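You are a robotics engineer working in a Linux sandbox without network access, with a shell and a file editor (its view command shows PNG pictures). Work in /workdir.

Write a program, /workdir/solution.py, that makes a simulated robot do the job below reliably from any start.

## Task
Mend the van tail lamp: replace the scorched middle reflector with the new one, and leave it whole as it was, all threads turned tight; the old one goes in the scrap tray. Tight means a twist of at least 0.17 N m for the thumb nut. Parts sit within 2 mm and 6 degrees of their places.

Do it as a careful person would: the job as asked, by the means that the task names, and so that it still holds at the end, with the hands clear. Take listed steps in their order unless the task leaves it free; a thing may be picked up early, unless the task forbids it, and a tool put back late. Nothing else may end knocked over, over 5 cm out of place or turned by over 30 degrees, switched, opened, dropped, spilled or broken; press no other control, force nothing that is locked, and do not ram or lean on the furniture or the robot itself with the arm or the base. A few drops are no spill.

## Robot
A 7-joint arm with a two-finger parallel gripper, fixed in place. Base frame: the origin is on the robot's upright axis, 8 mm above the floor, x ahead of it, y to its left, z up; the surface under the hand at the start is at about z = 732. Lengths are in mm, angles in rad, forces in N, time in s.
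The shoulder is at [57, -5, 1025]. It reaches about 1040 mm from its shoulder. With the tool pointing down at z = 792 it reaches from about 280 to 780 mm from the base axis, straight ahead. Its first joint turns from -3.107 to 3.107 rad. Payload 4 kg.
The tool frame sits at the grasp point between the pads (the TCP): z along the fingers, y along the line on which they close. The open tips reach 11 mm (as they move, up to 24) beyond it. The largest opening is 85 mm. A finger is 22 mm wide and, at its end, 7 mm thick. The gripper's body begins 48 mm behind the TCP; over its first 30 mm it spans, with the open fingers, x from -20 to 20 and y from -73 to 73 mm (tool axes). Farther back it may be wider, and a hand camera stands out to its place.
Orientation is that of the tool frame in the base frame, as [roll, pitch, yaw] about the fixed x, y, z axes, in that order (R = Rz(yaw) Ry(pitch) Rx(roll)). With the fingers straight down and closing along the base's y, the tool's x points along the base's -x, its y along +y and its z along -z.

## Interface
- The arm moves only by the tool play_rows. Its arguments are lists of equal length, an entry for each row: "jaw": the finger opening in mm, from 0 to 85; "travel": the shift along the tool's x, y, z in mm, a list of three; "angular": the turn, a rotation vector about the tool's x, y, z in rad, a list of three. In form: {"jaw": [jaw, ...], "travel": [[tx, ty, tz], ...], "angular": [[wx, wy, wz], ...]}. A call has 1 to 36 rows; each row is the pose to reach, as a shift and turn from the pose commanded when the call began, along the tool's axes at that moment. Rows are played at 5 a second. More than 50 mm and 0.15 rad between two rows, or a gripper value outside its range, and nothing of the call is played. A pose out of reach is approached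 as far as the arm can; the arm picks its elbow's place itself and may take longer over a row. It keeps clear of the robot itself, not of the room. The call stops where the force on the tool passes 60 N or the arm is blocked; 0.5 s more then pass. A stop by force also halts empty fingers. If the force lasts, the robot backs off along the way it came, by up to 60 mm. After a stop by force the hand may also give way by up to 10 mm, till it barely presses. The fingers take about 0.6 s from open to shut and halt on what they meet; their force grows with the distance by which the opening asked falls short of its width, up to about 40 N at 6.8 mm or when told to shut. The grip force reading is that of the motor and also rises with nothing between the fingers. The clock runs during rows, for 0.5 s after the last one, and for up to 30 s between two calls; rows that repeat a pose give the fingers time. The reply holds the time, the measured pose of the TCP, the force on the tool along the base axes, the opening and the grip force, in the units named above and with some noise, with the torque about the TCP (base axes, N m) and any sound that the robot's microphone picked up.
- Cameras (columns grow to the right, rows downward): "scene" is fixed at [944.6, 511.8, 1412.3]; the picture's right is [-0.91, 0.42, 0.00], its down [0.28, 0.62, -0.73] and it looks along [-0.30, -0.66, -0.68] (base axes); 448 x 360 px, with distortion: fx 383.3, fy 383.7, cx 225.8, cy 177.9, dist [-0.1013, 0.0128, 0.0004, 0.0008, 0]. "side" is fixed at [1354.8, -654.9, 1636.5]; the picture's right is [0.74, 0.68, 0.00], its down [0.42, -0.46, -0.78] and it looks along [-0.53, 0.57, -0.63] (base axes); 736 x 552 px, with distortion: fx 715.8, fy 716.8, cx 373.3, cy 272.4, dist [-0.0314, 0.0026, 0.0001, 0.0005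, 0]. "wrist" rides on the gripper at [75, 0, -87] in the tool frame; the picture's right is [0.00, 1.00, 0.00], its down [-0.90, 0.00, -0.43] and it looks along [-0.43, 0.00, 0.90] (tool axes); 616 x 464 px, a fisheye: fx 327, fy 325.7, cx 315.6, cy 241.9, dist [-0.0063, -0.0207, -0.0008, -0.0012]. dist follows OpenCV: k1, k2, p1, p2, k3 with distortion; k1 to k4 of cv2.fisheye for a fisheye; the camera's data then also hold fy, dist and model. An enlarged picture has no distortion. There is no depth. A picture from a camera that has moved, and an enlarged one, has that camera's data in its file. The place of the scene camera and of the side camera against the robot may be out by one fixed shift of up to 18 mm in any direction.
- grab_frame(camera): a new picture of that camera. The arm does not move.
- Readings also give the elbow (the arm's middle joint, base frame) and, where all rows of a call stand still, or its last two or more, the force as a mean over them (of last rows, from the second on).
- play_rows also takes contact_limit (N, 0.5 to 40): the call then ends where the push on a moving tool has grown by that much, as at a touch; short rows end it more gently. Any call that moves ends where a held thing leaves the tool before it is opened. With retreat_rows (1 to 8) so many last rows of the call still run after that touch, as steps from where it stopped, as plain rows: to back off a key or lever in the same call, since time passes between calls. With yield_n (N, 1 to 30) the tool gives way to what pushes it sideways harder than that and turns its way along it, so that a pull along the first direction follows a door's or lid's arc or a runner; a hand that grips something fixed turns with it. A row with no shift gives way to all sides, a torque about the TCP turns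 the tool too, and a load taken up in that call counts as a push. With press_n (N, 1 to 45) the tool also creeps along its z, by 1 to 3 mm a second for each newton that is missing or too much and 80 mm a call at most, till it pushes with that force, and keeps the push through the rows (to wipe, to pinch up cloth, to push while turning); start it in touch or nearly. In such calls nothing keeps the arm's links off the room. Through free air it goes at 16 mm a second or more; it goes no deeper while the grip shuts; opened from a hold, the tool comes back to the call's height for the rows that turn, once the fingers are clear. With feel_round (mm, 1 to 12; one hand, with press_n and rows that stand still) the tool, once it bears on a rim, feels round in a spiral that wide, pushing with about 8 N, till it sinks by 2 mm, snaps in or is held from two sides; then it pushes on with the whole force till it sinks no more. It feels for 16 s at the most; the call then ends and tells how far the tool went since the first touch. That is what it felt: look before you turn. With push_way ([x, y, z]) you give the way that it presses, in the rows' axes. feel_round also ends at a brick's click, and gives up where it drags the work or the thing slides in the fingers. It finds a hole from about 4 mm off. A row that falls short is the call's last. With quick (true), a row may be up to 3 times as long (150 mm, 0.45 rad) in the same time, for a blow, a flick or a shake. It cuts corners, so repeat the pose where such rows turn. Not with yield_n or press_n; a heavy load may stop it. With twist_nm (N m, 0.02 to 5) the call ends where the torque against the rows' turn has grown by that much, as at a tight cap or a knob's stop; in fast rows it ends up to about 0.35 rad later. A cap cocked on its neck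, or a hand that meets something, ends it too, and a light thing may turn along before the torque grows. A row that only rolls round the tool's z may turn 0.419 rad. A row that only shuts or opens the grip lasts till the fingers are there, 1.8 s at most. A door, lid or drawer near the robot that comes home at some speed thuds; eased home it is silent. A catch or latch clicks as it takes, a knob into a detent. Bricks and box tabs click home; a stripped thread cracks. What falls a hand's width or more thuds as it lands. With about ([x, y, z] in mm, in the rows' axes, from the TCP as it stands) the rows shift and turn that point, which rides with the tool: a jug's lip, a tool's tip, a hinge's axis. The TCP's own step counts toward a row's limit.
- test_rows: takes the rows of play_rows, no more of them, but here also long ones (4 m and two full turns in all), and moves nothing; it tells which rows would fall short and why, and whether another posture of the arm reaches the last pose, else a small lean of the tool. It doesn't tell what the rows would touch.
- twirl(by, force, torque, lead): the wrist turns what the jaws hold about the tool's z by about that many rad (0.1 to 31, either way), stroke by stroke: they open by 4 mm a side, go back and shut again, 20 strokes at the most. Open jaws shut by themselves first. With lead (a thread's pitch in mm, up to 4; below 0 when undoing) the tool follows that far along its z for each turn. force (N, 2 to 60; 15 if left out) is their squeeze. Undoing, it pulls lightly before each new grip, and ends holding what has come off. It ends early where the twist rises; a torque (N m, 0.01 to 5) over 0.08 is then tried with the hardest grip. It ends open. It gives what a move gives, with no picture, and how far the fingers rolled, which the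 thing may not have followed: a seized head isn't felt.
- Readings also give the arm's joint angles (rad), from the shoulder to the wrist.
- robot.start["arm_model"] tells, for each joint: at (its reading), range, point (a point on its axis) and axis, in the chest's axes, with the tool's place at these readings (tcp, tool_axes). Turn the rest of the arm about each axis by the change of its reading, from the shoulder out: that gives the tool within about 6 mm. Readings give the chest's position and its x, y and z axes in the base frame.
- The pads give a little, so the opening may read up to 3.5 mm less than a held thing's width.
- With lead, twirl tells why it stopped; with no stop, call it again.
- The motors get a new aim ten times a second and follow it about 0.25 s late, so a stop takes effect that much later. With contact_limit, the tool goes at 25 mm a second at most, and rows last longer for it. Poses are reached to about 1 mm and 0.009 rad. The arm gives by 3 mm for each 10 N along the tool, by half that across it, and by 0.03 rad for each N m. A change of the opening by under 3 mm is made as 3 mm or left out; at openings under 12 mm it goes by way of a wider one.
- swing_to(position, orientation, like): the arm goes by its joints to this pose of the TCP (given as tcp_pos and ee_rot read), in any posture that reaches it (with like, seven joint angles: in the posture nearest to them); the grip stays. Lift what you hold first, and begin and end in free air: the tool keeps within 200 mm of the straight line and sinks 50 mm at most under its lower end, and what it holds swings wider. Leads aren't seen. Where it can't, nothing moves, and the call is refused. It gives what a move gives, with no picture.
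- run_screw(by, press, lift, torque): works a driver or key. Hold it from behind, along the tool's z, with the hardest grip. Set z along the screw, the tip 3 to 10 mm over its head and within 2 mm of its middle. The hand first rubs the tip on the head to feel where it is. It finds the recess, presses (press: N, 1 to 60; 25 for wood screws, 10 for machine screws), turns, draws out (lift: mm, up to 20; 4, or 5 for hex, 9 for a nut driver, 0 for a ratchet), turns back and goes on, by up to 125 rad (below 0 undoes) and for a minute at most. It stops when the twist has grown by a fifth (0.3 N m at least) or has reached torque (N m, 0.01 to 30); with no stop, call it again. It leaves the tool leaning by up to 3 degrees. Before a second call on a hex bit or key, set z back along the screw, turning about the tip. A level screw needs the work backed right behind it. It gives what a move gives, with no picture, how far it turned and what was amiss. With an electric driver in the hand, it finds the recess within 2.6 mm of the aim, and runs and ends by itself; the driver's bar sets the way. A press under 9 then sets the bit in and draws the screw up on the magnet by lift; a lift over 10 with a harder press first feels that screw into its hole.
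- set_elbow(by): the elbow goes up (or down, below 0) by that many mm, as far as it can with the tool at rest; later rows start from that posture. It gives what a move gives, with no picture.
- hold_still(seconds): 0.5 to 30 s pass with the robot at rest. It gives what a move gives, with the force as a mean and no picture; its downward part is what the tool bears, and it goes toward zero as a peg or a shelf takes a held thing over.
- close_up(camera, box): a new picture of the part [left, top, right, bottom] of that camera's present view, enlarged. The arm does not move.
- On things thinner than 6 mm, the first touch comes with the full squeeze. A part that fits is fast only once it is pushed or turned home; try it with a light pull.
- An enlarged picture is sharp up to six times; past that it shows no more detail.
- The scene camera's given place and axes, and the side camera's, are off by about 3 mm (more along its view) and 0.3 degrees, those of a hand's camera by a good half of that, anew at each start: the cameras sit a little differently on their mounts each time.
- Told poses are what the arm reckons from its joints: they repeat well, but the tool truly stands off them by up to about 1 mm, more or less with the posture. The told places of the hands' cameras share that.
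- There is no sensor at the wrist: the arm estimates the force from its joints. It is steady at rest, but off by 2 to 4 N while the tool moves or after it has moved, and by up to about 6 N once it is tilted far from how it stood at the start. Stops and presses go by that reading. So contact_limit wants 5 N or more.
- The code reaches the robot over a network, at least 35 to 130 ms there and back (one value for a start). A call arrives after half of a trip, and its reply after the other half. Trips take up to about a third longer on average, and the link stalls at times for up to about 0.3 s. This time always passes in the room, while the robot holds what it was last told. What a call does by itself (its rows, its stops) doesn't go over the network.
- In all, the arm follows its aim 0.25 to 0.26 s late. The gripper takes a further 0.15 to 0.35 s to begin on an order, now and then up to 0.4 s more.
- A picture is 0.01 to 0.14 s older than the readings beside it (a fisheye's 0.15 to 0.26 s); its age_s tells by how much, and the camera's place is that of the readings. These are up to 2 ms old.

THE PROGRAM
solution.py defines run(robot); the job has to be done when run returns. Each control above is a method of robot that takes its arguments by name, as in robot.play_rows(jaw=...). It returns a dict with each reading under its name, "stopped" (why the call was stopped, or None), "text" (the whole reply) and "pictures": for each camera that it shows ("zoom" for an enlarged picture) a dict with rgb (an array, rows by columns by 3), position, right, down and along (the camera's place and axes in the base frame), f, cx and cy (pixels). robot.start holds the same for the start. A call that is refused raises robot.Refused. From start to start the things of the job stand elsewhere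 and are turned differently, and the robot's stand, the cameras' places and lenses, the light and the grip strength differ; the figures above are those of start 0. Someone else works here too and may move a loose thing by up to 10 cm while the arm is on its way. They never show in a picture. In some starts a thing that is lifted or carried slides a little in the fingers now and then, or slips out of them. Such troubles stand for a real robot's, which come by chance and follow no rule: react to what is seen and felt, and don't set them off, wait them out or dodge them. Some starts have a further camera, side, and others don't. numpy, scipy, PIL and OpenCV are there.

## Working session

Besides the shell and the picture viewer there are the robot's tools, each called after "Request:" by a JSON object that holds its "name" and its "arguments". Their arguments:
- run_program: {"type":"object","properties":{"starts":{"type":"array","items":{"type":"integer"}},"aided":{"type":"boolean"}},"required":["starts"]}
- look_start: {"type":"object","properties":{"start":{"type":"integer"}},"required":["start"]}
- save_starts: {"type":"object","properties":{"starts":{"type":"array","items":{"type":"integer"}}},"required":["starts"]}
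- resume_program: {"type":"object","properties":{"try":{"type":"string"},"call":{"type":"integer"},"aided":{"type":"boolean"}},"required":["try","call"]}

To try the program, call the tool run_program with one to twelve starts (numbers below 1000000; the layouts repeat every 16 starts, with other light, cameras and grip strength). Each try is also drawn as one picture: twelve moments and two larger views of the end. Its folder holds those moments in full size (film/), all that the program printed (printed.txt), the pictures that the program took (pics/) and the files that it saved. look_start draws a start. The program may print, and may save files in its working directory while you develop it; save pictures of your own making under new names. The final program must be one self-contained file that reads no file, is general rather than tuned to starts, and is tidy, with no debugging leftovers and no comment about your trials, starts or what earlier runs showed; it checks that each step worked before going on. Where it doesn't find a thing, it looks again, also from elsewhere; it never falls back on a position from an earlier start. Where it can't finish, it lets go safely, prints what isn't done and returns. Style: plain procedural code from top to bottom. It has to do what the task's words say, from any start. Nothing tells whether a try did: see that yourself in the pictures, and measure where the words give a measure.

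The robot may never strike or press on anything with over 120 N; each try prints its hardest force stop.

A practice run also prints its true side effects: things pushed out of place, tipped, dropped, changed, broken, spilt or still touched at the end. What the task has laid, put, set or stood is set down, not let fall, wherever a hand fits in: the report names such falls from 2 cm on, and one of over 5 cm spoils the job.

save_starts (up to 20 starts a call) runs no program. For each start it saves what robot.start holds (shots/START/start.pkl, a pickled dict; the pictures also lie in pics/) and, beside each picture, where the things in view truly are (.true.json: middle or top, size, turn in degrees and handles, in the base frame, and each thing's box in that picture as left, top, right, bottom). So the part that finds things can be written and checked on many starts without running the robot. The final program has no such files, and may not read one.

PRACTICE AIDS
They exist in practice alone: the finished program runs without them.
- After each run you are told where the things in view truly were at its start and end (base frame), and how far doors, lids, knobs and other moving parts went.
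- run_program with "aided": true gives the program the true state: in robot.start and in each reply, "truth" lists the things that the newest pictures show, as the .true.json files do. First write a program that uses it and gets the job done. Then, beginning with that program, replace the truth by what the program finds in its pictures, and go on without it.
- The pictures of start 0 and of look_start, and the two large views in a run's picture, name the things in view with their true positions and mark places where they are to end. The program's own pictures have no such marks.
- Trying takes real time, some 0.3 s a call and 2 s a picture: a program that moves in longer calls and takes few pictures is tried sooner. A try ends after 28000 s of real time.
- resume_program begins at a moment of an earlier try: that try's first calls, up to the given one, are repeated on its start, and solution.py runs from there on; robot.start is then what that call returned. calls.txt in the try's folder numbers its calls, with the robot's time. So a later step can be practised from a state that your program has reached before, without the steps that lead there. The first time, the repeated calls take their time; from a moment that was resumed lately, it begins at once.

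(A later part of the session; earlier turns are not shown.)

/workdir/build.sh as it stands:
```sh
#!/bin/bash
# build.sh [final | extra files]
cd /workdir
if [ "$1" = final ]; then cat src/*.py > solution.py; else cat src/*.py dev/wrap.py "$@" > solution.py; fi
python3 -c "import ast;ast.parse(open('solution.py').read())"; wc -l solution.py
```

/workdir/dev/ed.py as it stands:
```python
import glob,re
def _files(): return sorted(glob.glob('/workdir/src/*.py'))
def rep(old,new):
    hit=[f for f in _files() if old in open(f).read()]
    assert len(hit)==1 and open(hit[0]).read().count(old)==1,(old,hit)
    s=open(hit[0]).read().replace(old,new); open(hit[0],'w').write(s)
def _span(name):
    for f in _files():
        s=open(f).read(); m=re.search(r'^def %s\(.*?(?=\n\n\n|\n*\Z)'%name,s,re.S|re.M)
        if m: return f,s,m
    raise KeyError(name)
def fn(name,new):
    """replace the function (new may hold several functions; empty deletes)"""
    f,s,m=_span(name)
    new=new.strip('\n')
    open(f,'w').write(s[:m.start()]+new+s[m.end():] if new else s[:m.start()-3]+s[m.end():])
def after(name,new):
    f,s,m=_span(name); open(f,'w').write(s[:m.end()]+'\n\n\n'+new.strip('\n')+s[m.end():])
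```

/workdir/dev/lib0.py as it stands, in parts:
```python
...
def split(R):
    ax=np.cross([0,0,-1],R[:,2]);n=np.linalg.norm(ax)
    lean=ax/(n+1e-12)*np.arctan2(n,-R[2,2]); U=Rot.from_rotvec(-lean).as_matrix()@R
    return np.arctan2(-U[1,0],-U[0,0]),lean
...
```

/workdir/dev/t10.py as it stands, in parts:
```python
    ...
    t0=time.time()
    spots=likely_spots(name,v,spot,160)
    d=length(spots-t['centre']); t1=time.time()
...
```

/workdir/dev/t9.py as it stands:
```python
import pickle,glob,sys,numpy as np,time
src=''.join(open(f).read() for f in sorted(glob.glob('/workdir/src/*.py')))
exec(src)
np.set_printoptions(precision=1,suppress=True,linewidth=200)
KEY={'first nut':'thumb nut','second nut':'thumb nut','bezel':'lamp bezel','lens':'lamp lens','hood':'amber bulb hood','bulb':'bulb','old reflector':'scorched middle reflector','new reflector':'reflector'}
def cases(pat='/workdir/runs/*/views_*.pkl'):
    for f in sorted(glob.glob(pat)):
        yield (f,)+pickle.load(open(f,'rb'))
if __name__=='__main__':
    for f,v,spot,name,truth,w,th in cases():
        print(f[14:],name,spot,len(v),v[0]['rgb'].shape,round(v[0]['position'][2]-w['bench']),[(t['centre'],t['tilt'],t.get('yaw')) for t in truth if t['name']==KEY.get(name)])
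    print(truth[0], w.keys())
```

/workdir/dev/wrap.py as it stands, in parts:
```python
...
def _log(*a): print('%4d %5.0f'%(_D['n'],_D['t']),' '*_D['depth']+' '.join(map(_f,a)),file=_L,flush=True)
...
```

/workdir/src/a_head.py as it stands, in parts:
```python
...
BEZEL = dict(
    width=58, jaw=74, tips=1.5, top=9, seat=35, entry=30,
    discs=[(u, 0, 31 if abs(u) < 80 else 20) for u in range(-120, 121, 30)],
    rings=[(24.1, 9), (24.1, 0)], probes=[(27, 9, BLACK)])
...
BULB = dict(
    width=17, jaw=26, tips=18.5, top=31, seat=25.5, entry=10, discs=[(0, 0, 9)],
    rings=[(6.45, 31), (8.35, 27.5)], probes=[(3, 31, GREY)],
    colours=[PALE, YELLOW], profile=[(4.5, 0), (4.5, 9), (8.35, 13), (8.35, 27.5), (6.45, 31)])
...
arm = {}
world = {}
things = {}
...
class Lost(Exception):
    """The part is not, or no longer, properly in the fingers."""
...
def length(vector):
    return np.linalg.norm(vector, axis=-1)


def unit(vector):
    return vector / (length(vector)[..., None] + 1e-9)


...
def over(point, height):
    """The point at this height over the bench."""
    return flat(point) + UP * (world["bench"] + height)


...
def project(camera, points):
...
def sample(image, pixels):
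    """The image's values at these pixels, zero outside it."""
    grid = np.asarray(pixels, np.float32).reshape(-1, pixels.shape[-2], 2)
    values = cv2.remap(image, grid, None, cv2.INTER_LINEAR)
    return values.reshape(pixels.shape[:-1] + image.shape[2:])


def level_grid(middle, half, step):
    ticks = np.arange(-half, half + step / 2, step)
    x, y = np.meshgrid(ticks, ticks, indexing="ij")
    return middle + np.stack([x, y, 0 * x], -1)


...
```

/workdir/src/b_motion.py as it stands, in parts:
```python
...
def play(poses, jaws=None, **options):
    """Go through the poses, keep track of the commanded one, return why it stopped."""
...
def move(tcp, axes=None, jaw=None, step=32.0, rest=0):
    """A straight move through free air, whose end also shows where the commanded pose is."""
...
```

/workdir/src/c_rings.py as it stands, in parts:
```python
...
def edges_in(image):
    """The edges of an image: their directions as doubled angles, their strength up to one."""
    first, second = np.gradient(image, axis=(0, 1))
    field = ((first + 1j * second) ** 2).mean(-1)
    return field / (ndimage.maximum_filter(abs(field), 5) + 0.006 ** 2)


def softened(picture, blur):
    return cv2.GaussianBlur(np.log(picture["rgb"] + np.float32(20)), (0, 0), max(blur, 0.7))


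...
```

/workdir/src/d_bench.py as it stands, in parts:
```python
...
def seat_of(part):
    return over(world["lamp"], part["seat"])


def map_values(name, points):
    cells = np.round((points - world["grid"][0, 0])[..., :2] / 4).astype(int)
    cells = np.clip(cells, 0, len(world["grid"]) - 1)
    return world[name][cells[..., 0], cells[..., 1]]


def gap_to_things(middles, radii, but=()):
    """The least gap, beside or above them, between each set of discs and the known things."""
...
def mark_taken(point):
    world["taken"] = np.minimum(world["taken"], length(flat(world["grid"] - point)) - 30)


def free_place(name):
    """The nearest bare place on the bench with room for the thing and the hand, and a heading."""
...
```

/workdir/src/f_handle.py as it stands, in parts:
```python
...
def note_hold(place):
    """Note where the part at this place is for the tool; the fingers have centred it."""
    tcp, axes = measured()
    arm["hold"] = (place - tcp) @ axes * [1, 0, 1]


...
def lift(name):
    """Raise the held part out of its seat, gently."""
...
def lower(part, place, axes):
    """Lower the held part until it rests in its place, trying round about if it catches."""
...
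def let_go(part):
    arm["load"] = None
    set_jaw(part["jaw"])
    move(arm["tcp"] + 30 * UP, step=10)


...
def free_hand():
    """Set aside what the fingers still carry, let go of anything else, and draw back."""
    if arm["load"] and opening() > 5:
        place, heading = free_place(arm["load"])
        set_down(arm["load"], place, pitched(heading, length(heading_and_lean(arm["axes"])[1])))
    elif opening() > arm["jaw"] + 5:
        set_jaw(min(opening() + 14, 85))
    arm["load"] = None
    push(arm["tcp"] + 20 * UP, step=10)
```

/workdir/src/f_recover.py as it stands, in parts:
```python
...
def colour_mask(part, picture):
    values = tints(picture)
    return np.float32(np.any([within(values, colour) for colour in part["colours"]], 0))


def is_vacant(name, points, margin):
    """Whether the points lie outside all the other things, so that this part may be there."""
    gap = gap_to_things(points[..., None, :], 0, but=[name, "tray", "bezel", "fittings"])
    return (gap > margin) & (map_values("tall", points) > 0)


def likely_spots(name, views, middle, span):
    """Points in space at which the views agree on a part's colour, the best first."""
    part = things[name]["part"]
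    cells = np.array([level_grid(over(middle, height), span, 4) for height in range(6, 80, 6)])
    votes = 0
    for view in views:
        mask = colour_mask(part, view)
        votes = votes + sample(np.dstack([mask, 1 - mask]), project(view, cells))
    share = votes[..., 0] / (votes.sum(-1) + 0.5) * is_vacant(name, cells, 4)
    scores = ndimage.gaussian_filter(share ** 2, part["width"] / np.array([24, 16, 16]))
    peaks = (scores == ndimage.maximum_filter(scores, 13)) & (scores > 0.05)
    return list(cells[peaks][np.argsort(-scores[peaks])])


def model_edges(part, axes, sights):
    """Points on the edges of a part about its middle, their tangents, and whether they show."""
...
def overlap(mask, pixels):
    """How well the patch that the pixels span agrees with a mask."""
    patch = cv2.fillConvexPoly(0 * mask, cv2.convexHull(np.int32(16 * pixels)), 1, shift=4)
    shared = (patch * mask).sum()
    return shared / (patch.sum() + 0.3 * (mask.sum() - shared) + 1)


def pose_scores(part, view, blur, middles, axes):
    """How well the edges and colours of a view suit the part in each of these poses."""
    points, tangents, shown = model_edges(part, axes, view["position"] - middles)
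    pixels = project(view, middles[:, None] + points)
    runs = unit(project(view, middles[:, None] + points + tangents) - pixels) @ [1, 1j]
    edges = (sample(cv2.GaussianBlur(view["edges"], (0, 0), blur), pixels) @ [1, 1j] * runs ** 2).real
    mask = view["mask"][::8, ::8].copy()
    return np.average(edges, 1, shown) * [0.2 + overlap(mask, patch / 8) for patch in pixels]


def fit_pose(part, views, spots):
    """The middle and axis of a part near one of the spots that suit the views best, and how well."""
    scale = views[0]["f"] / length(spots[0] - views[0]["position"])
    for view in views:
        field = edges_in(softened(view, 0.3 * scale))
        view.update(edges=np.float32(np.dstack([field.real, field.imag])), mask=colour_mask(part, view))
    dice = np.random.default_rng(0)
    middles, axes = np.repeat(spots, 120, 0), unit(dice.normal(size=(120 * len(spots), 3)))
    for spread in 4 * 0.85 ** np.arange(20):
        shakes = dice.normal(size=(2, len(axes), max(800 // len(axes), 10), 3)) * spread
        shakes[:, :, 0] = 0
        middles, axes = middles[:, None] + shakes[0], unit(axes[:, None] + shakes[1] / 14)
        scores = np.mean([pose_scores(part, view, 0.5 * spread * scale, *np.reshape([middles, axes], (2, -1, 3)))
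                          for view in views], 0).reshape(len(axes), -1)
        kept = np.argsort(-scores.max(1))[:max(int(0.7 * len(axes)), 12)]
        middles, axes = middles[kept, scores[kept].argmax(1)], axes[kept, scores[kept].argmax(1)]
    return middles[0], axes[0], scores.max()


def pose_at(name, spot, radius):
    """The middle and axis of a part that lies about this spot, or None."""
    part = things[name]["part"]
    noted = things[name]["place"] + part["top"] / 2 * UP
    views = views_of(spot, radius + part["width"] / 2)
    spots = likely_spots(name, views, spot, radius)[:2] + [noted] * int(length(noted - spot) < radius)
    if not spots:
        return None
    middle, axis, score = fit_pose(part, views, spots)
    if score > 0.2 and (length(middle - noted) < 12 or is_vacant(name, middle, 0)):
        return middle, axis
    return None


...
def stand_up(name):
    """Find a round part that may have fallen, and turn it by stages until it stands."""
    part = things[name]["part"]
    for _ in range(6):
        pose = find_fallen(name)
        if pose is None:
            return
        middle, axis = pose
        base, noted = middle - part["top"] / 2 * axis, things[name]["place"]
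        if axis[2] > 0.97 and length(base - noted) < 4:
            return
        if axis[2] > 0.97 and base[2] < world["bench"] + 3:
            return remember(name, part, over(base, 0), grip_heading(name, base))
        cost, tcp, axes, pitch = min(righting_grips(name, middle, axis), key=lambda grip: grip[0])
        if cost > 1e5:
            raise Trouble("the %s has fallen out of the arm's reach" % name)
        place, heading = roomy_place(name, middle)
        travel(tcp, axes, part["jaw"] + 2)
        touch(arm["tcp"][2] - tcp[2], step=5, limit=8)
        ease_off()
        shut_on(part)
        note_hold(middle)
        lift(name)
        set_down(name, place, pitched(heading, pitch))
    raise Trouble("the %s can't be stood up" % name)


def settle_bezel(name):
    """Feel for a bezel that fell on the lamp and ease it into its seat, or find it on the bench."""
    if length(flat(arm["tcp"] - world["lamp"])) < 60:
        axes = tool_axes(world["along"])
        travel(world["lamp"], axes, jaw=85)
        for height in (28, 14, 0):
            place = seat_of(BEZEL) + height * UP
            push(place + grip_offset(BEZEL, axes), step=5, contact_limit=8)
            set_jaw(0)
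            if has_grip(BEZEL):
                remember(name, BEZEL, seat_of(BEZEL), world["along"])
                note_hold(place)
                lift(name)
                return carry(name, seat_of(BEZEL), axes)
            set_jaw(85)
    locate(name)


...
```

Request:
{"name": "resume_program", "arguments": {"try": "024_start7311", "call": 236, "aided": true}}

```text
start 7311: the program ran to its end; ended at 1303 s after 449 calls; force stops 0; side effects: none; picture: runs/030_start7311/film.png
truly, at the start (base frame, mm): reflector middle [59.0, -546.0, 754.0], turned 139.0 degrees; amber bulb hood middle [353.0, -561.0, 791.0], turned -138.0 degrees; lamp lens middle [397.0, -520.0, 793.0], turned -138.0 degrees; lamp lens middle [353.0, -561.0, 793.0], turned -138.0 degrees; lamp lens middle [309.0, -601.0, 793.0], turned -138.0 degrees; lamp bezel middle [353.0, -561.0, 784.0], turned -138.0 degrees; thumb nut middle [443.0, -478.0, 795.0], turned -138.0 degrees; thumb nut middle [263.0, -643.0, 795.0], turned -138.0 degrees; scorched middle reflector middle [353.0, -561.0, 776.0], turned -138.0 degrees; lamp scrap top [586.0, -415.0, 748.0], turned -138.0 degrees
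truly, at the end (base frame, mm): 
bulb (111.3 -690.6 0.0)h1.00 []
first nut (157.9 -597.2 0.0)h1.61 []
hood (457.0 -344.8 0.0)h-2.29 []
second nut (505.0 -288.8 0.0)h-2.15 []
new reflector (193.0 -392.8 0.0)h-2.82 []
lens (393.0 -288.8 0.0)h-2.29 []
```

```bash
cd /workdir && cat > rl.sh <<'EOF'
#!/bin/bash
grep -E "=spots|=fit|stand_up|set_down|settle_bez|!|persist" runs/$1*/log.txt | sed -E "s/ +/ /g; s/\.0//g; s/'//g" | cut -c1-${2:-230}
EOF
chmod +x rl.sh; ./rl.sh 030
```

```text
 272 506 >stand_up bulb
 282 519 =spots [(326.2 -559 48) (378.2 -563 48)] [((362 -455 8), 90)]
 282 519 =fit (334.9 -558.4 52.6) tilt 134.48 score 06
 297 545 =spots [(601 -556.8 54) (853 -152.8 60) (509 -700.8 36) (501 -988.8 78)] [((362 -455 8), 90)]
 308 565 =spots [(593 -580.8 48) (613 -552.8 30)] [((362 -455 8), 90)]
 308 565 =fit (618.3 -553.3 18.8) tilt 61.14 score 06
 317 584 =spots [(869 -128.8 72)] [((362 -455 8), 90)]
 317 584 =fit (868.5 -124.9 68.4) tilt 0.79 score 05
 326 605 =spots [(533 -676.8 6)] [((362 -455 8), 90)]
 326 605 =fit (524 -688.9 9.7) tilt 45.43 score 05
 335 625 =spots [(525 -1004.8 24)] [((362 -455 8), 90)]
 335 625 =fit (525.1 -1000.9 21.9) tilt 52.79 score 02
 344 644 =spots [(573 -1028.8 6) (565 -1032.8 78)] [((362 -455 8), 90)]
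 344 644 =fit (589.5 -1037.5 9.7) tilt 22.71 score 02
 355 664 >stand_up first nut
 365 678 =spots [] []
 380 701 =spots [(161 -596.8 6) (521 -1060.8 24) (385 -420.8 24) (461 -388.8 42)] []
 391 721 =spots [(161 -596.8 6) (185 -572.8 78) (185 -616.8 78) (137 -580.8 78)] []
 391 721 =fit (158.8 -597.1 3.8) tilt 6.78 score 0.51
 402 742 >stand_up hood
 412 755 =spots [] []
 427 778 =spots [(489 -660.8 6) (385 -420.8 24) (521 -1060.8 24) (473 -736.8 78)] []
 438 798 =spots [(489 -660.8 6)] []
 438 798 =fit (487.5 -660.3 11.8) tilt 877 score 0.47
 443 814 >set_down hood (457 -344.8 0) h-2.286/0.610
 458 847 =spots [(457 -344.8 12)] []
 458 847 =fit (456.6 -344.3 12.3) tilt 2.31 score 0.62
 469 868 >stand_up second nut
 479 881 =spots [] []
 494 905 =spots [(557 -604.8 6) (521 -1060.8 24) (409 -836.8 78) (457 -352.8 42)] []
 505 925 =spots [(557 -604.8 6) (569 -580.8 78) (533 -608.8 78)] []
 505 925 =fit (556.6 -605 6.1) tilt 178.21 score 0.51
 510 940 >set_down second nut (505 -288.8 0) h-2.146/0.653
 525 973 =spots [(505 -288.8 6) (513 -320.8 78) (505 -256.8 78) (473 -296.8 78)] []
 525 973 =fit (506.6 -289 11.7) tilt 912 score 0.38
 529 990 >set_down second nut (505 -288.8 0) h-2.146/0.910
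 544 1024 =spots [(505 -288.8 6) (509 -320.8 78) (473 -296.8 78) (537 -284.8 78)] []
 544 1024 =fit (506 -288.8 5.9) tilt 2.12 score 0.53
 555 1046 >stand_up new reflector
 565 1060 =spots [(357.2 -562.4 60)] []
 565 1060 =fit (357.9 -552.4 42.7) tilt 6.18 score 0.33
 569 1075 >set_down new reflector (193 -392.8 0) h-2.815/0.438
 584 1108 =spots [(193 -396.8 6)] []
 584 1108 =fit (192.4 -393.4 9.2) tilt 0.61 score 0.50
 601 1134 >stand_up lens
 611 1148 =spots [(360.6 -568.5 60)] []
 611 1148 =fit (359.9 -565.3 43.2) tilt 116.74 score 0.12
 626 1173 =spots [(853 -160.8 78) (437 -644.8 6) (501 -996.8 78) (549 -1036.8 36)] []
 637 1192 =spots [(861 -136.8 78)] []
 637 1192 =fit (863.7 -120 79.2) tilt 127.77 score 06
 647 1214 =spots [(437 -644.8 6)] []
 647 1214 =fit (439 -646.9 16.1) tilt 179.65 score 0.33
 651 1226 >set_down lens (401 -296.8 0) h-2.287/0.910
 666 1258 =spots [(393 -292.8 18)] []
 666 1258 =fit (395.8 -290.4 23.3) tilt 99.48 score 0.24
 670 1271 >set_down lens (393 -288.8 0) h-2.285/0.910
 685 1303 =spots [(397 -288.8 12)] []
 685 1303 =fit (395.9 -289.6 16.9) tilt 0.33 score 0.38
```

```bash
cd /workdir && sed -i 's/s\/\\.0\/\/g; /s\/\\.0\\b\/\/g; /' rl.sh && ls runs/030*/ | head -60 | tr '\n' ' '; cat > dev/t11.py <<'EOF'
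exec(open('/workdir/dev/t9.py').read().split("if __name__")[0])
from PIL import Image
def load(f):
    views,middle,span,name,last,hist,W,mid,T=pickle.load(open(f,'rb'))
    world.clear(); world.update({k:(np.float32(v) if k in('taken','tall') else v) for k,v in W.items()}); world['grid']=level_grid(mid,640,4)
    things.clear(); things.update({n:dict(v,part=globals()[v['part']]) for n,v in T.items()})
    return views,middle,span,name,last
def crops(views,pt,part,size=90,out=180):
    tiles=[]
    for p in views:
        px=project(p,np.array(pt,float)); m=colour_mask(part,p)
        c=lambda im:cv2.resize(cv2.getRectSubPix(im,(size,size),tuple(map(float,px))),(out,out))
        tiles.append(np.vstack([c(p['rgb']),c(np.dstack([np.uint8(m*255)]*3))]))
    return np.hstack(tiles)
EOF
python3 - <<'EOF'
exec(open('/workdir/dev/t11.py').read())
v,m,s,n,l=load('/workdir/runs/030_start7311/look_297.pkl')
a=crops(v,[362,-455,753],BULB)
b=np.hstack([cv2.resize(x,(630,475)) for x in (v[2]['rgb'],np.dstack([np.uint8(255*colour_mask(BULB,v[2]))]*3))])
Image.fromarray(np.vstack([a,b])).save('/tmp/m1.png')
p=np.array([[362,-455,753.]]); print(is_vacant('bulb',p,4),map_values('tall',p),gap_to_things(p[:,None],0,['bulb','bezel']))
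EOF
```

```text
calls.txt film film.png log.txt look_282.pkl look_297.pkl look_308.pkl look_317.pkl look_326.pkl look_335.pkl look_344.pkl look_365.pkl look_380.pkl look_391.pkl look_412.pkl look_427.pkl look_438.pkl look_458.pkl look_479.pkl look_494.pkl look_505.pkl look_525.pkl look_544.pkl look_565.pkl look_584.pkl look_611.pkl look_626.pkl look_637.pkl look_647.pkl look_666.pkl look_685.pkl pics printed.txt solution.py states.pkl [ True] [266.2] [20.2]
```

View /tmp/m1.png

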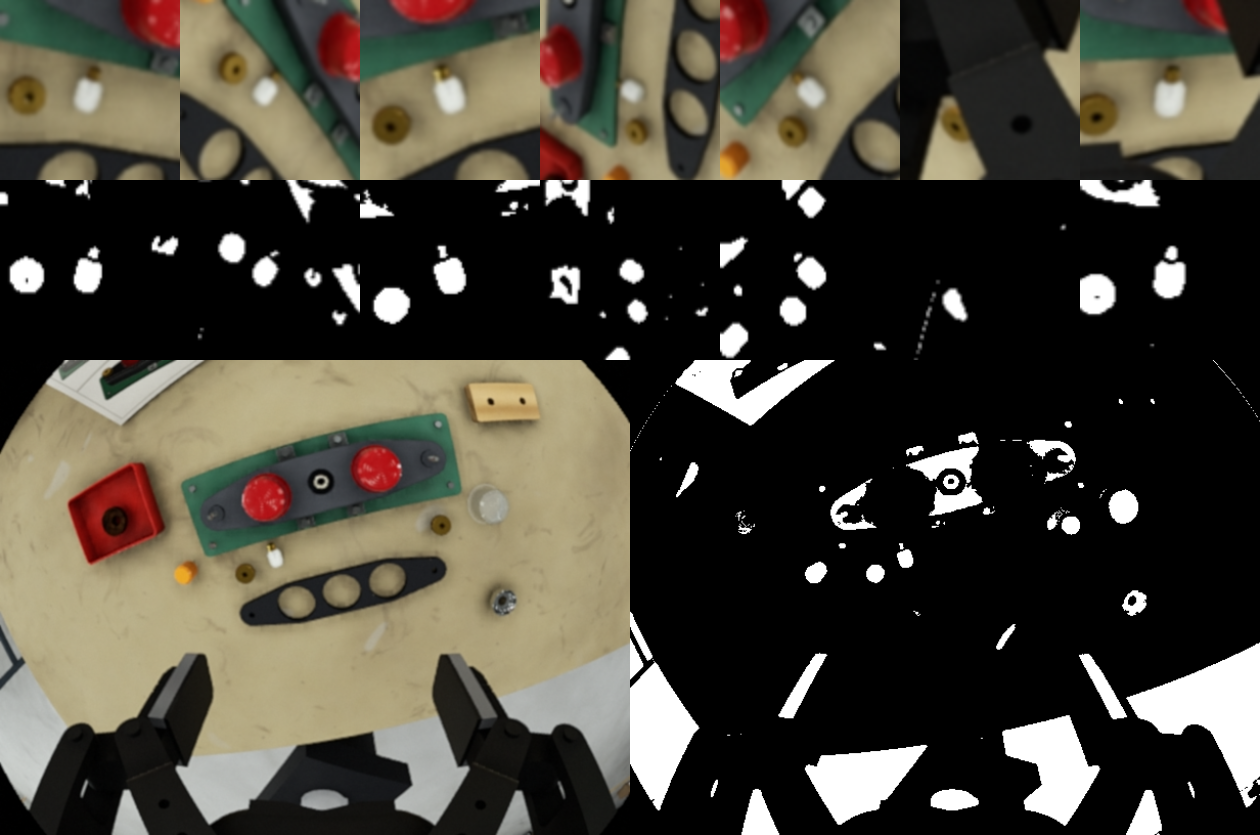

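View /workdir/runs/030_start7311/film.png

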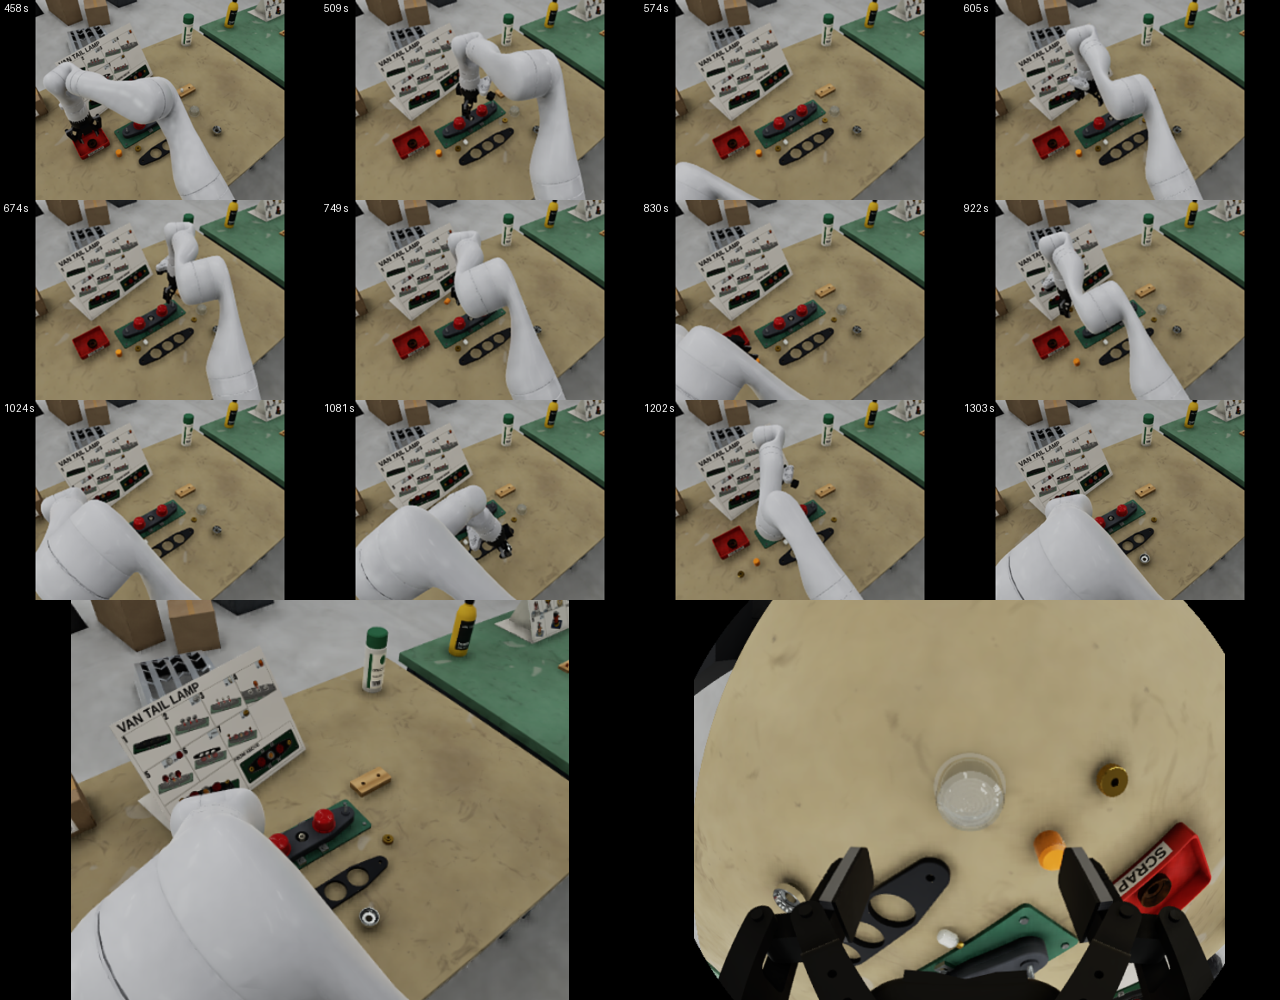

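```bash
cd /workdir && python3 - <<'EOF'
exec(open('dev/ed.py').read())
rep('''    share = votes[..., 0] / (votes.sum(-1) + 0.5) * is_vacant(name, cells, 4)
    scores = ndimage.gaussian_filter(share ** 2, part["width"] / np.array([24, 16, 16]))
    peaks = (scores == ndimage.maximum_filter(scores, 13)) & (scores > 0.05)
''','''    share = (votes[..., 0] / (votes.sum(-1) + 1)) ** 2
    size = part["width"] / np.array([24, 16, 16])
    scores = (ndimage.gaussian_filter(share * is_vacant(name, cells, 4), size)
              - ndimage.gaussian_filter(share, 2.5 * size))
    peaks = (scores == ndimage.maximum_filter(scores, 13)) & (scores > 0.02)
''')
EOF
python3 - <<'EOF'
exec(open('/workdir/dev/t11.py').read())
T={297:[362,-455,8],380:[159,-597,7],391:[159,-597,7],427:[488,-660,12],438:[488,-660,12],494:[557,-605,7],525:[506,-289,12],565:[358,-552,43],584:[192,-393,10],626:[439,-647,16],647:[439,-647,16],666:[396,-290,23]}
for k,t in T.items():
    v,m,s,n,l=load('/workdir/runs/030_start7311/look_%d.pkl'%k); t0=time.time()
    r=likely_spots(n,v,m,s); print(k,n,len(r),length(np.array(r[:6]).reshape(-1,3)-over(t,t[2])),'%.1f'%(time.time()-t0))
EOF
python3 dev/t10.py | cut -c1-170
```

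```text
297 bulb 69 [  3.2 352.3 292.3 264.5 216.8 332.8] 1.6
380 first nut 7 [  2.2 588.5 310.4 353.6 448.4 350.9] 1.5
391 first nut 5 [ 2.2 79.4 78.1 75.3 70.6] 0.1
427 hood 5 [  6.1 402.3 102.3 204.6 259.6] 1.5
438 hood 1 [6.1] 0.1
494 second nut 9 [  1.  457.5 171.6 284.   73.5 198.5] 1.5
525 second nut 5 [ 6.1 73.6 73.5 72.5 73. ] 0.1
565 new reflector 1 [20.2] 0.1
584 new reflector 1 [2.2] 0.1
626 lens 38 [ 10.4 638.6 174.8 655.2 347.3 209.6] 1.5
647 lens 1 [10.4] 0.1
666 lens 1 [3.1] 0.1Traceback (most recent call last):
  File "/workdir/dev/t10.py", line 22, in <module>
    d=length(spots-t['centre']); t1=time.time()
             ~~~~~^~~~~~~~~~~~
TypeError: unsupported operand type(s) for -: 'list' and 'list'
```

```bash
cd /workdir && sed -i 's/spots=likely_spots(name,v,spot,160)/spots=np.array(likely_spots(name,v,spot,160)[:4]).reshape(-1,3)/' dev/t10.py && python3 dev/t10.py | cut -c1-170; python3 - <<'EOF'
exec(open('/workdir/dev/t11.py').read())
rows=[]
for k in (391,505,525,565,458):
    v,m,s,n,l=load('/workdir/runs/030_start7311/look_%d.pkl'%k)
    rows.append(np.hstack([cv2.resize(x,(160,160)) for p in v for x in (p['rgb'],np.dstack([np.uint8(255*colour_mask(things[n]['part'],p))]*3))]))
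Image.fromarray(np.vstack(rows)).save('/tmp/m1.png')
EOF
```

```text
025 268 new reflector  spots [158.2  85.   86.4   5.8] err [-0.1 -0.4 -0.9] tilt 7 true 0 score 0.11 t 0.1 2.1 others ['0.05']
025 303 hood           spots [  3.5 112.4 197.8] err [ 1.2 -0.5 -2.1] tilt 89 true 90 score 0.41 t 0.1 1.6 others ['0.21']
025 338 lens           spots [ 10.2 180.3 177.9 188.9] err [-1.2 -0.4 -1.3] tilt 178 true 180 score 0.30 t 0.1 2.0 others ['0.07']
025 373 first nut      spots [  5.2 147.2 160.6 187.7] err [-2.6 -4.3 -1.5] tilt 22 true 90 score 0.19 t 0.1 1.6 others ['0.22']
026 259 bulb           spots [  5.  186.9 103.1  91.7] err [-0.6  0.5 -0.8] tilt 98 true 90 score 0.11 t 0.1 1.8 others ['0.04']
026 279 new reflector  spots [106.1  88.4  12.6 213.8] err [ 0.2 -0.1 -0. ] tilt 15 true 17 score 0.10 t 0.1 2.1 others ['0.05']
026 306 hood           spots [  1.9 222.2 178.5 175.5] err [ 1.  -0.9 -0.7] tilt 88 true 90 score 0.30 t 0.1 1.6 others ['0.05']
026 326 lens           spots [  5.5 242.5 165.6 144.6] err [-0.3 -0.3  0.6] tilt 103 true 99 score 0.11 t 0.1 2.0 others ['0.05']
026 346 first nut      spots [  6.7 205.1 153.7] err [ 0.   0.5 -2. ] tilt 150 true 143 score 0.25 t 0.1 1.6 others ['0.23']
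027 279 new reflector  spots [115.8   5.5 246.4  81.4] err [ 0.7 -0.4 -1.4] tilt 10 true 0 score 0.09 t 0.1 2.2 others ['0.10']
027 319 lens           spots [ 17.3 192.7 230.  117.8] err [-0.6  0.1 -0. ] tilt 38 true 37 score 0.27 t 0.1 2.0 others ['0.05']
027 339 first nut      spots [  3.2  75.6 123.1 111.9] err [ 0.4 -0.  -3.2] tilt 9 true 180 score 0.30 t 0.1 1.5 others ['0.23']
027 359 second nut     spots [  1.4 129.7  75.5] err [ 0.4 -0.4 -3. ] tilt 7 true 180 score 0.39 t 0.1 1.6 others ['0.14']
028 259 bulb           spots [243.5 263.1 162.7   9.7] err [ 1.4 -0.6  1.1] tilt 152 true 146 score 0.08 t 0.1 1.8 others ['0.04']
028 279 new reflector  spots [ 16.9 145.9 168.3 182.1] err [ 0.5  0.  -1. ] tilt 7 true 5 score 0.17 t 0.1 2.1 others ['0.06']
028 299 hood           spots [ 7.4 76.3] err [-0.1 -0.2  0.3] tilt 10 true 11 score 0.37 t 0.1 1.8 others ['0.16']
028 319 lens           spots [ 10.1 111.  200.   80.1] err [-0.1 -0.4 -0.9] tilt 176 true 180 score 0.21 t 0.1 2.4 others ['0.09']
028 339 first nut      spots [  1.4 178.3 227.8 136.7] err [-1.2  1.  -2.1] tilt 10 true 0 score 0.18 t 0.1 1.9 others ['0.11']
028 359 second nut     spots [  2.1  85.6 153.1 154.2] err [-0.8  1.  -1.5] tilt 10 true 0 score 0.20 t 0.1 1.8 others ['0.15']
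028 379 old reflector  spots [  7.  210.   80.8 283.7] err [-0.8  1.3 -2.4] tilt 3 true 0 score 0.16 t 0.1 2.6 others ['0.05']
```

View /tmp/m1.png

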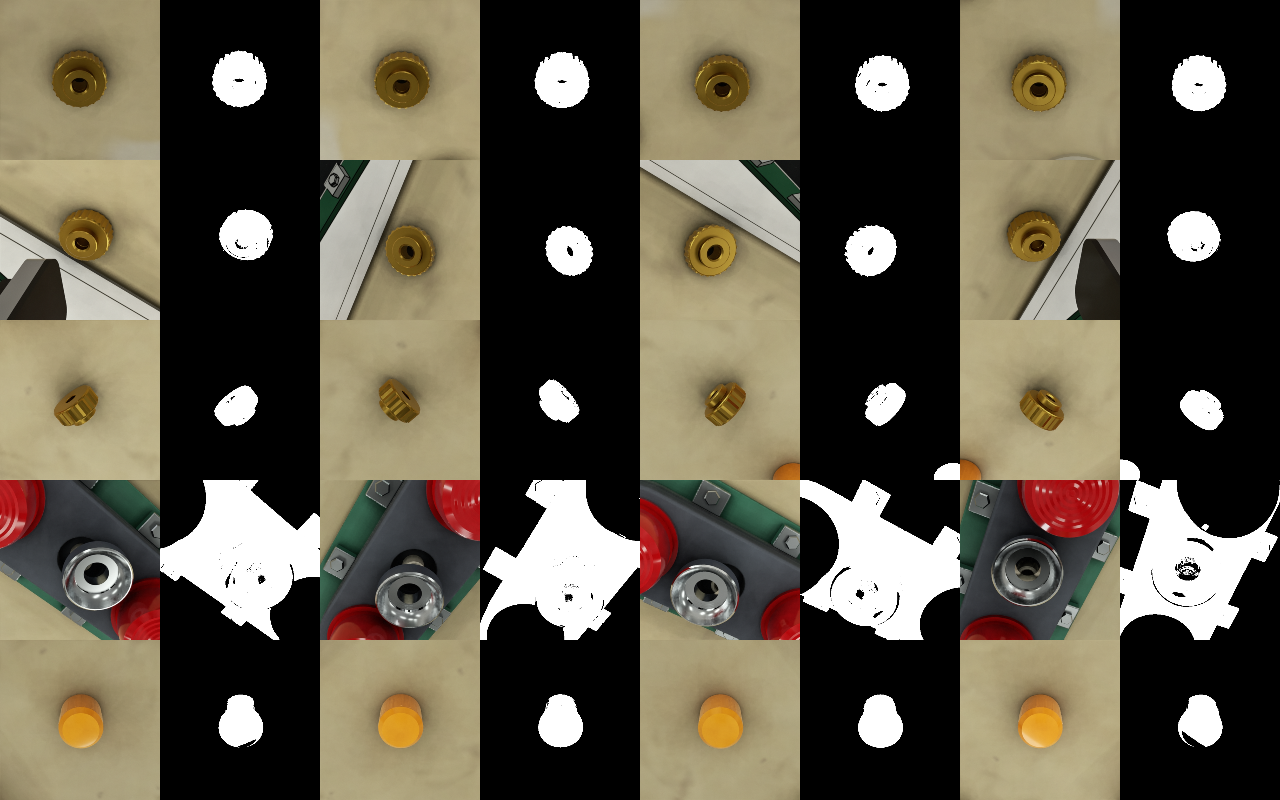

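```bash
cd /workdir && python3 - <<'EOF'
exec(open('dev/ed.py').read())
fn('pose_scores','''
def pose_scores(part, view, blur, middles, axes):
    """How well the edges and colours of a view suit the part in each of these poses."""
    points, tangents, shown = model_edges(part, axes, view["position"] - middles)
    points += middles[:, None]
    pixels = project(view, points)
    runs = unit(project(view, points + tangents) - pixels) @ [1, 1j]
    field = sample(cv2.GaussianBlur(view["edges"], (0, 0), blur * view["scale"]), pixels) @ [1, 1j]
    edges = ((field * runs ** 2).real * shown).mean(1) / np.sqrt(shown.mean(1))
    sunk = np.maximum(world["bench"] - 2 - points[..., 2].min(1), 0)
    return edges * [0.2 + overlap(view["mask"], patch / 8) for patch in pixels] / (1 + sunk / 20)


def climb(part, views, middles, axes, spread):
    """Shake these poses less and less, keeping the better ones; give the best and its score."""
    dice = np.random.default_rng(0)
    while spread > 0.2:
        shakes = dice.normal(0, spread, (2, len(axes), max(600 // len(axes), 10), 3))
        shakes[:, :, 0] = 0
        poses = np.array([middles[:, None] + shakes[0], unit(axes[:, None] + shakes[1] / 14)])
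        scores = np.mean([pose_scores(part, view, spread / 2, *poses.reshape(2, -1, 3))
                          for view in views], 0).reshape(len(axes), -1)
        kept = np.argsort(-scores.max(1))[:max(int(0.7 * len(axes)), 12)]
        middles, axes = poses[:, kept, scores[kept].argmax(1)]
        spread *= 0.85
    return middles[0], axes[0], scores.max()
''')
fn('fit_pose','''
def fit_pose(part, views, spots):
    """The middle and axis of a part, near one of the spots, that suit the views best, and how well."""
    for view in views:
        view["scale"] = view["f"] / length(spots[0] - view["position"])
        field = edges_in(softened(view, 0.3 * view["scale"]))
        view["edges"] = np.float32(np.dstack([field.real, field.imag]))
        view["mask"] = colour_mask(part, view)[::8, ::8].copy()
    axes = unit(np.random.default_rng(0).normal(size=(120 * len(spots), 3)))
    middle, axis, score = climb(part, views, np.repeat(spots, 120, 0), axes, 4.0)
    flipped = climb(part, views, middle + np.arange(-6, 7)[:, None] * axis, np.tile(-axis, (13, 1)), 1.2)
    return flipped if flipped[2] > score else (middle, axis, score)
''')
EOF
cat > dev/t12.py <<'EOF'
exec(open('/workdir/dev/t11.py').read())
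_c=climb
def climb(*a):
    r=_c(*a); print('  (%.1f %.1f %.1f) tilt %3.0f s %.2f'%(*r[0][:2],r[0][2]-world['bench'],np.degrees(np.arccos(r[1][2])),r[2]),end=''); return r
def views_of(*a): return v
for f in sorted(glob.glob('/workdir/runs/%s*/look_*.pkl'%sys.argv[1]),key=lambda f:(f.split('look')[0],int(f.split('_')[-1][:-4]))):
    if sys.argv[2:] and f.split('_')[-1][:-4] not in sys.argv[2:]: continue
    v,m,s,n,l=load(f)
    if s>100: continue
    print(f.split('_')[-1][:-4],'%-13s'%n,end=''); t0=time.time()
    r=pose_at(n,m,s); print(' ok' if r else ' --',[(t['centre'][:2],t['centre'][2]-round(world['bench']),t['tilt']) for t in l if t['name']==KEY[n] and length(t['centre']-m)<50])
EOF
python3 dev/t12.py 030
```

```text
282 bulb           (356.0 -545.8 62.2) tilt  44 s 0.06  (354.8 -552.0 68.5) tilt 135 s 0.05 -- []
308 bulb           (595.0 -588.1 41.6) tilt 109 s 0.05  (592.5 -590.6 41.2) tilt  69 s 0.05 -- []
317 bulb           (845.3 -131.8 67.6) tilt   0 s 0.04  (844.5 -132.0 69.1) tilt 175 s 0.04 -- []
326 bulb           (486.4 -740.3 11.2) tilt  67 s 0.05  (489.0 -739.2 9.1) tilt 105 s 0.06 -- []
335 bulb           (524.9 -1000.6 22.2) tilt  53 s 0.02  (522.9 -996.7 28.7) tilt 124 s 0.02 -- []
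344 bulb           (589.9 -1036.5 13.3) tilt  30 s 0.02  (588.0 -1035.3 15.1) tilt 164 s 0.02 -- []
365 first nut     -- []
391 first nut      (159.6 -596.5 5.9) tilt 178 s 0.42  (158.9 -597.0 4.0) tilt   5 s 0.35 ok []
412 hood          -- []
438 hood           (487.4 -660.3 11.6) tilt  87 s 0.39  (486.7 -660.7 12.6) tilt  87 s 0.34 ok []
458 hood           (456.8 -344.6 12.4) tilt   1 s 0.54  (457.5 -344.6 12.3) tilt 178 s 0.40 ok []
479 second nut    -- []
505 second nut     (556.7 -605.1 6.1) tilt 178 s 0.43  (556.5 -604.7 5.5) tilt   5 s 0.32 ok []
525 second nut     (506.6 -289.1 11.8) tilt  91 s 0.31  (506.4 -291.6 11.0) tilt  79 s 0.25 ok []
544 second nut     (506.0 -288.9 6.0) tilt   3 s 0.40  (505.8 -288.9 5.8) tilt 177 s 0.28 ok []
565 new reflector  (357.9 -552.3 42.6) tilt   6 s 0.27  (357.7 -553.5 33.7) tilt 173 s 0.18 ok []
584 new reflector  (192.4 -393.4 9.3) tilt   1 s 0.40  (192.0 -393.3 19.2) tilt 178 s 0.21 ok []
611 lens           (366.9 -570.9 41.1) tilt  29 s 0.09  (363.3 -567.8 34.2) tilt 142 s 0.07 -- []
637 lens           (861.3 -118.9 80.3) tilt 126 s 0.05  (855.8 -115.6 85.6) tilt  37 s 0.04 -- []
647 lens           (439.2 -647.0 16.2) tilt 179 s 0.26  (440.7 -645.4 25.3) tilt   6 s 0.18 ok []
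666 lens           (395.9 -290.3 23.4) tilt  99 s 0.20  (395.0 -293.0 25.2) tilt  79 s 0.12 ok []
685 lens           (395.8 -289.6 17.0) tilt   0 s 0.34  (395.9 -289.5 12.6) tilt 180 s 0.20 ok []
```

```bash
cd /workdir && python3 - <<'EOF'
exec(open('dev/ed.py').read())
rep('if score > 0.2 and (length(middle - noted)','if score > 0.14 and (length(middle - noted)')
rep('''                note_hold(place)
                lift(name)
                return carry(name, seat_of(BEZEL), axes)
''','''                if height:
                    note_hold(place)
                    lift(name)
                    lower(BEZEL, seat_of(BEZEL), axes)
                return let_go(BEZEL)
''')
rep('''length(base - noted) < 4:''','''length((base - noted) / [4, 4, 8]) < 1:''')
rep('''        place, heading = free_place(arm["load"])
''','''        mark_taken(arm["tcp"])
        place, heading = free_place(arm["load"])
''')
EOF
cat > dev/inject.py <<'EOF'
import os
_rng=np.random.default_rng(int.from_bytes(os.urandom(4),'little')); _arm=[False]
_persist=persist
def persist(step,name):
    _arm[0]=_rng.random()<0.45; return _persist(step,name)
_carry=carry
def carry(name,place,axes):
    if _arm[0]:
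        _arm[0]=False; part=things[name]['part']
        move(arm['tcp']+np.r_[_rng.normal(0,1.5,2),_rng.uniform(0,15)])
        play([(arm['tcp'],arm['axes'])]*3,[part['jaw']]*3); arm['load']=None
        _log('!INJECT',name); raise Lost('test drop')
    return _carry(name,place,axes)
EOF
./build.sh dev/inject.py
```

```text
1726 solution.py
```

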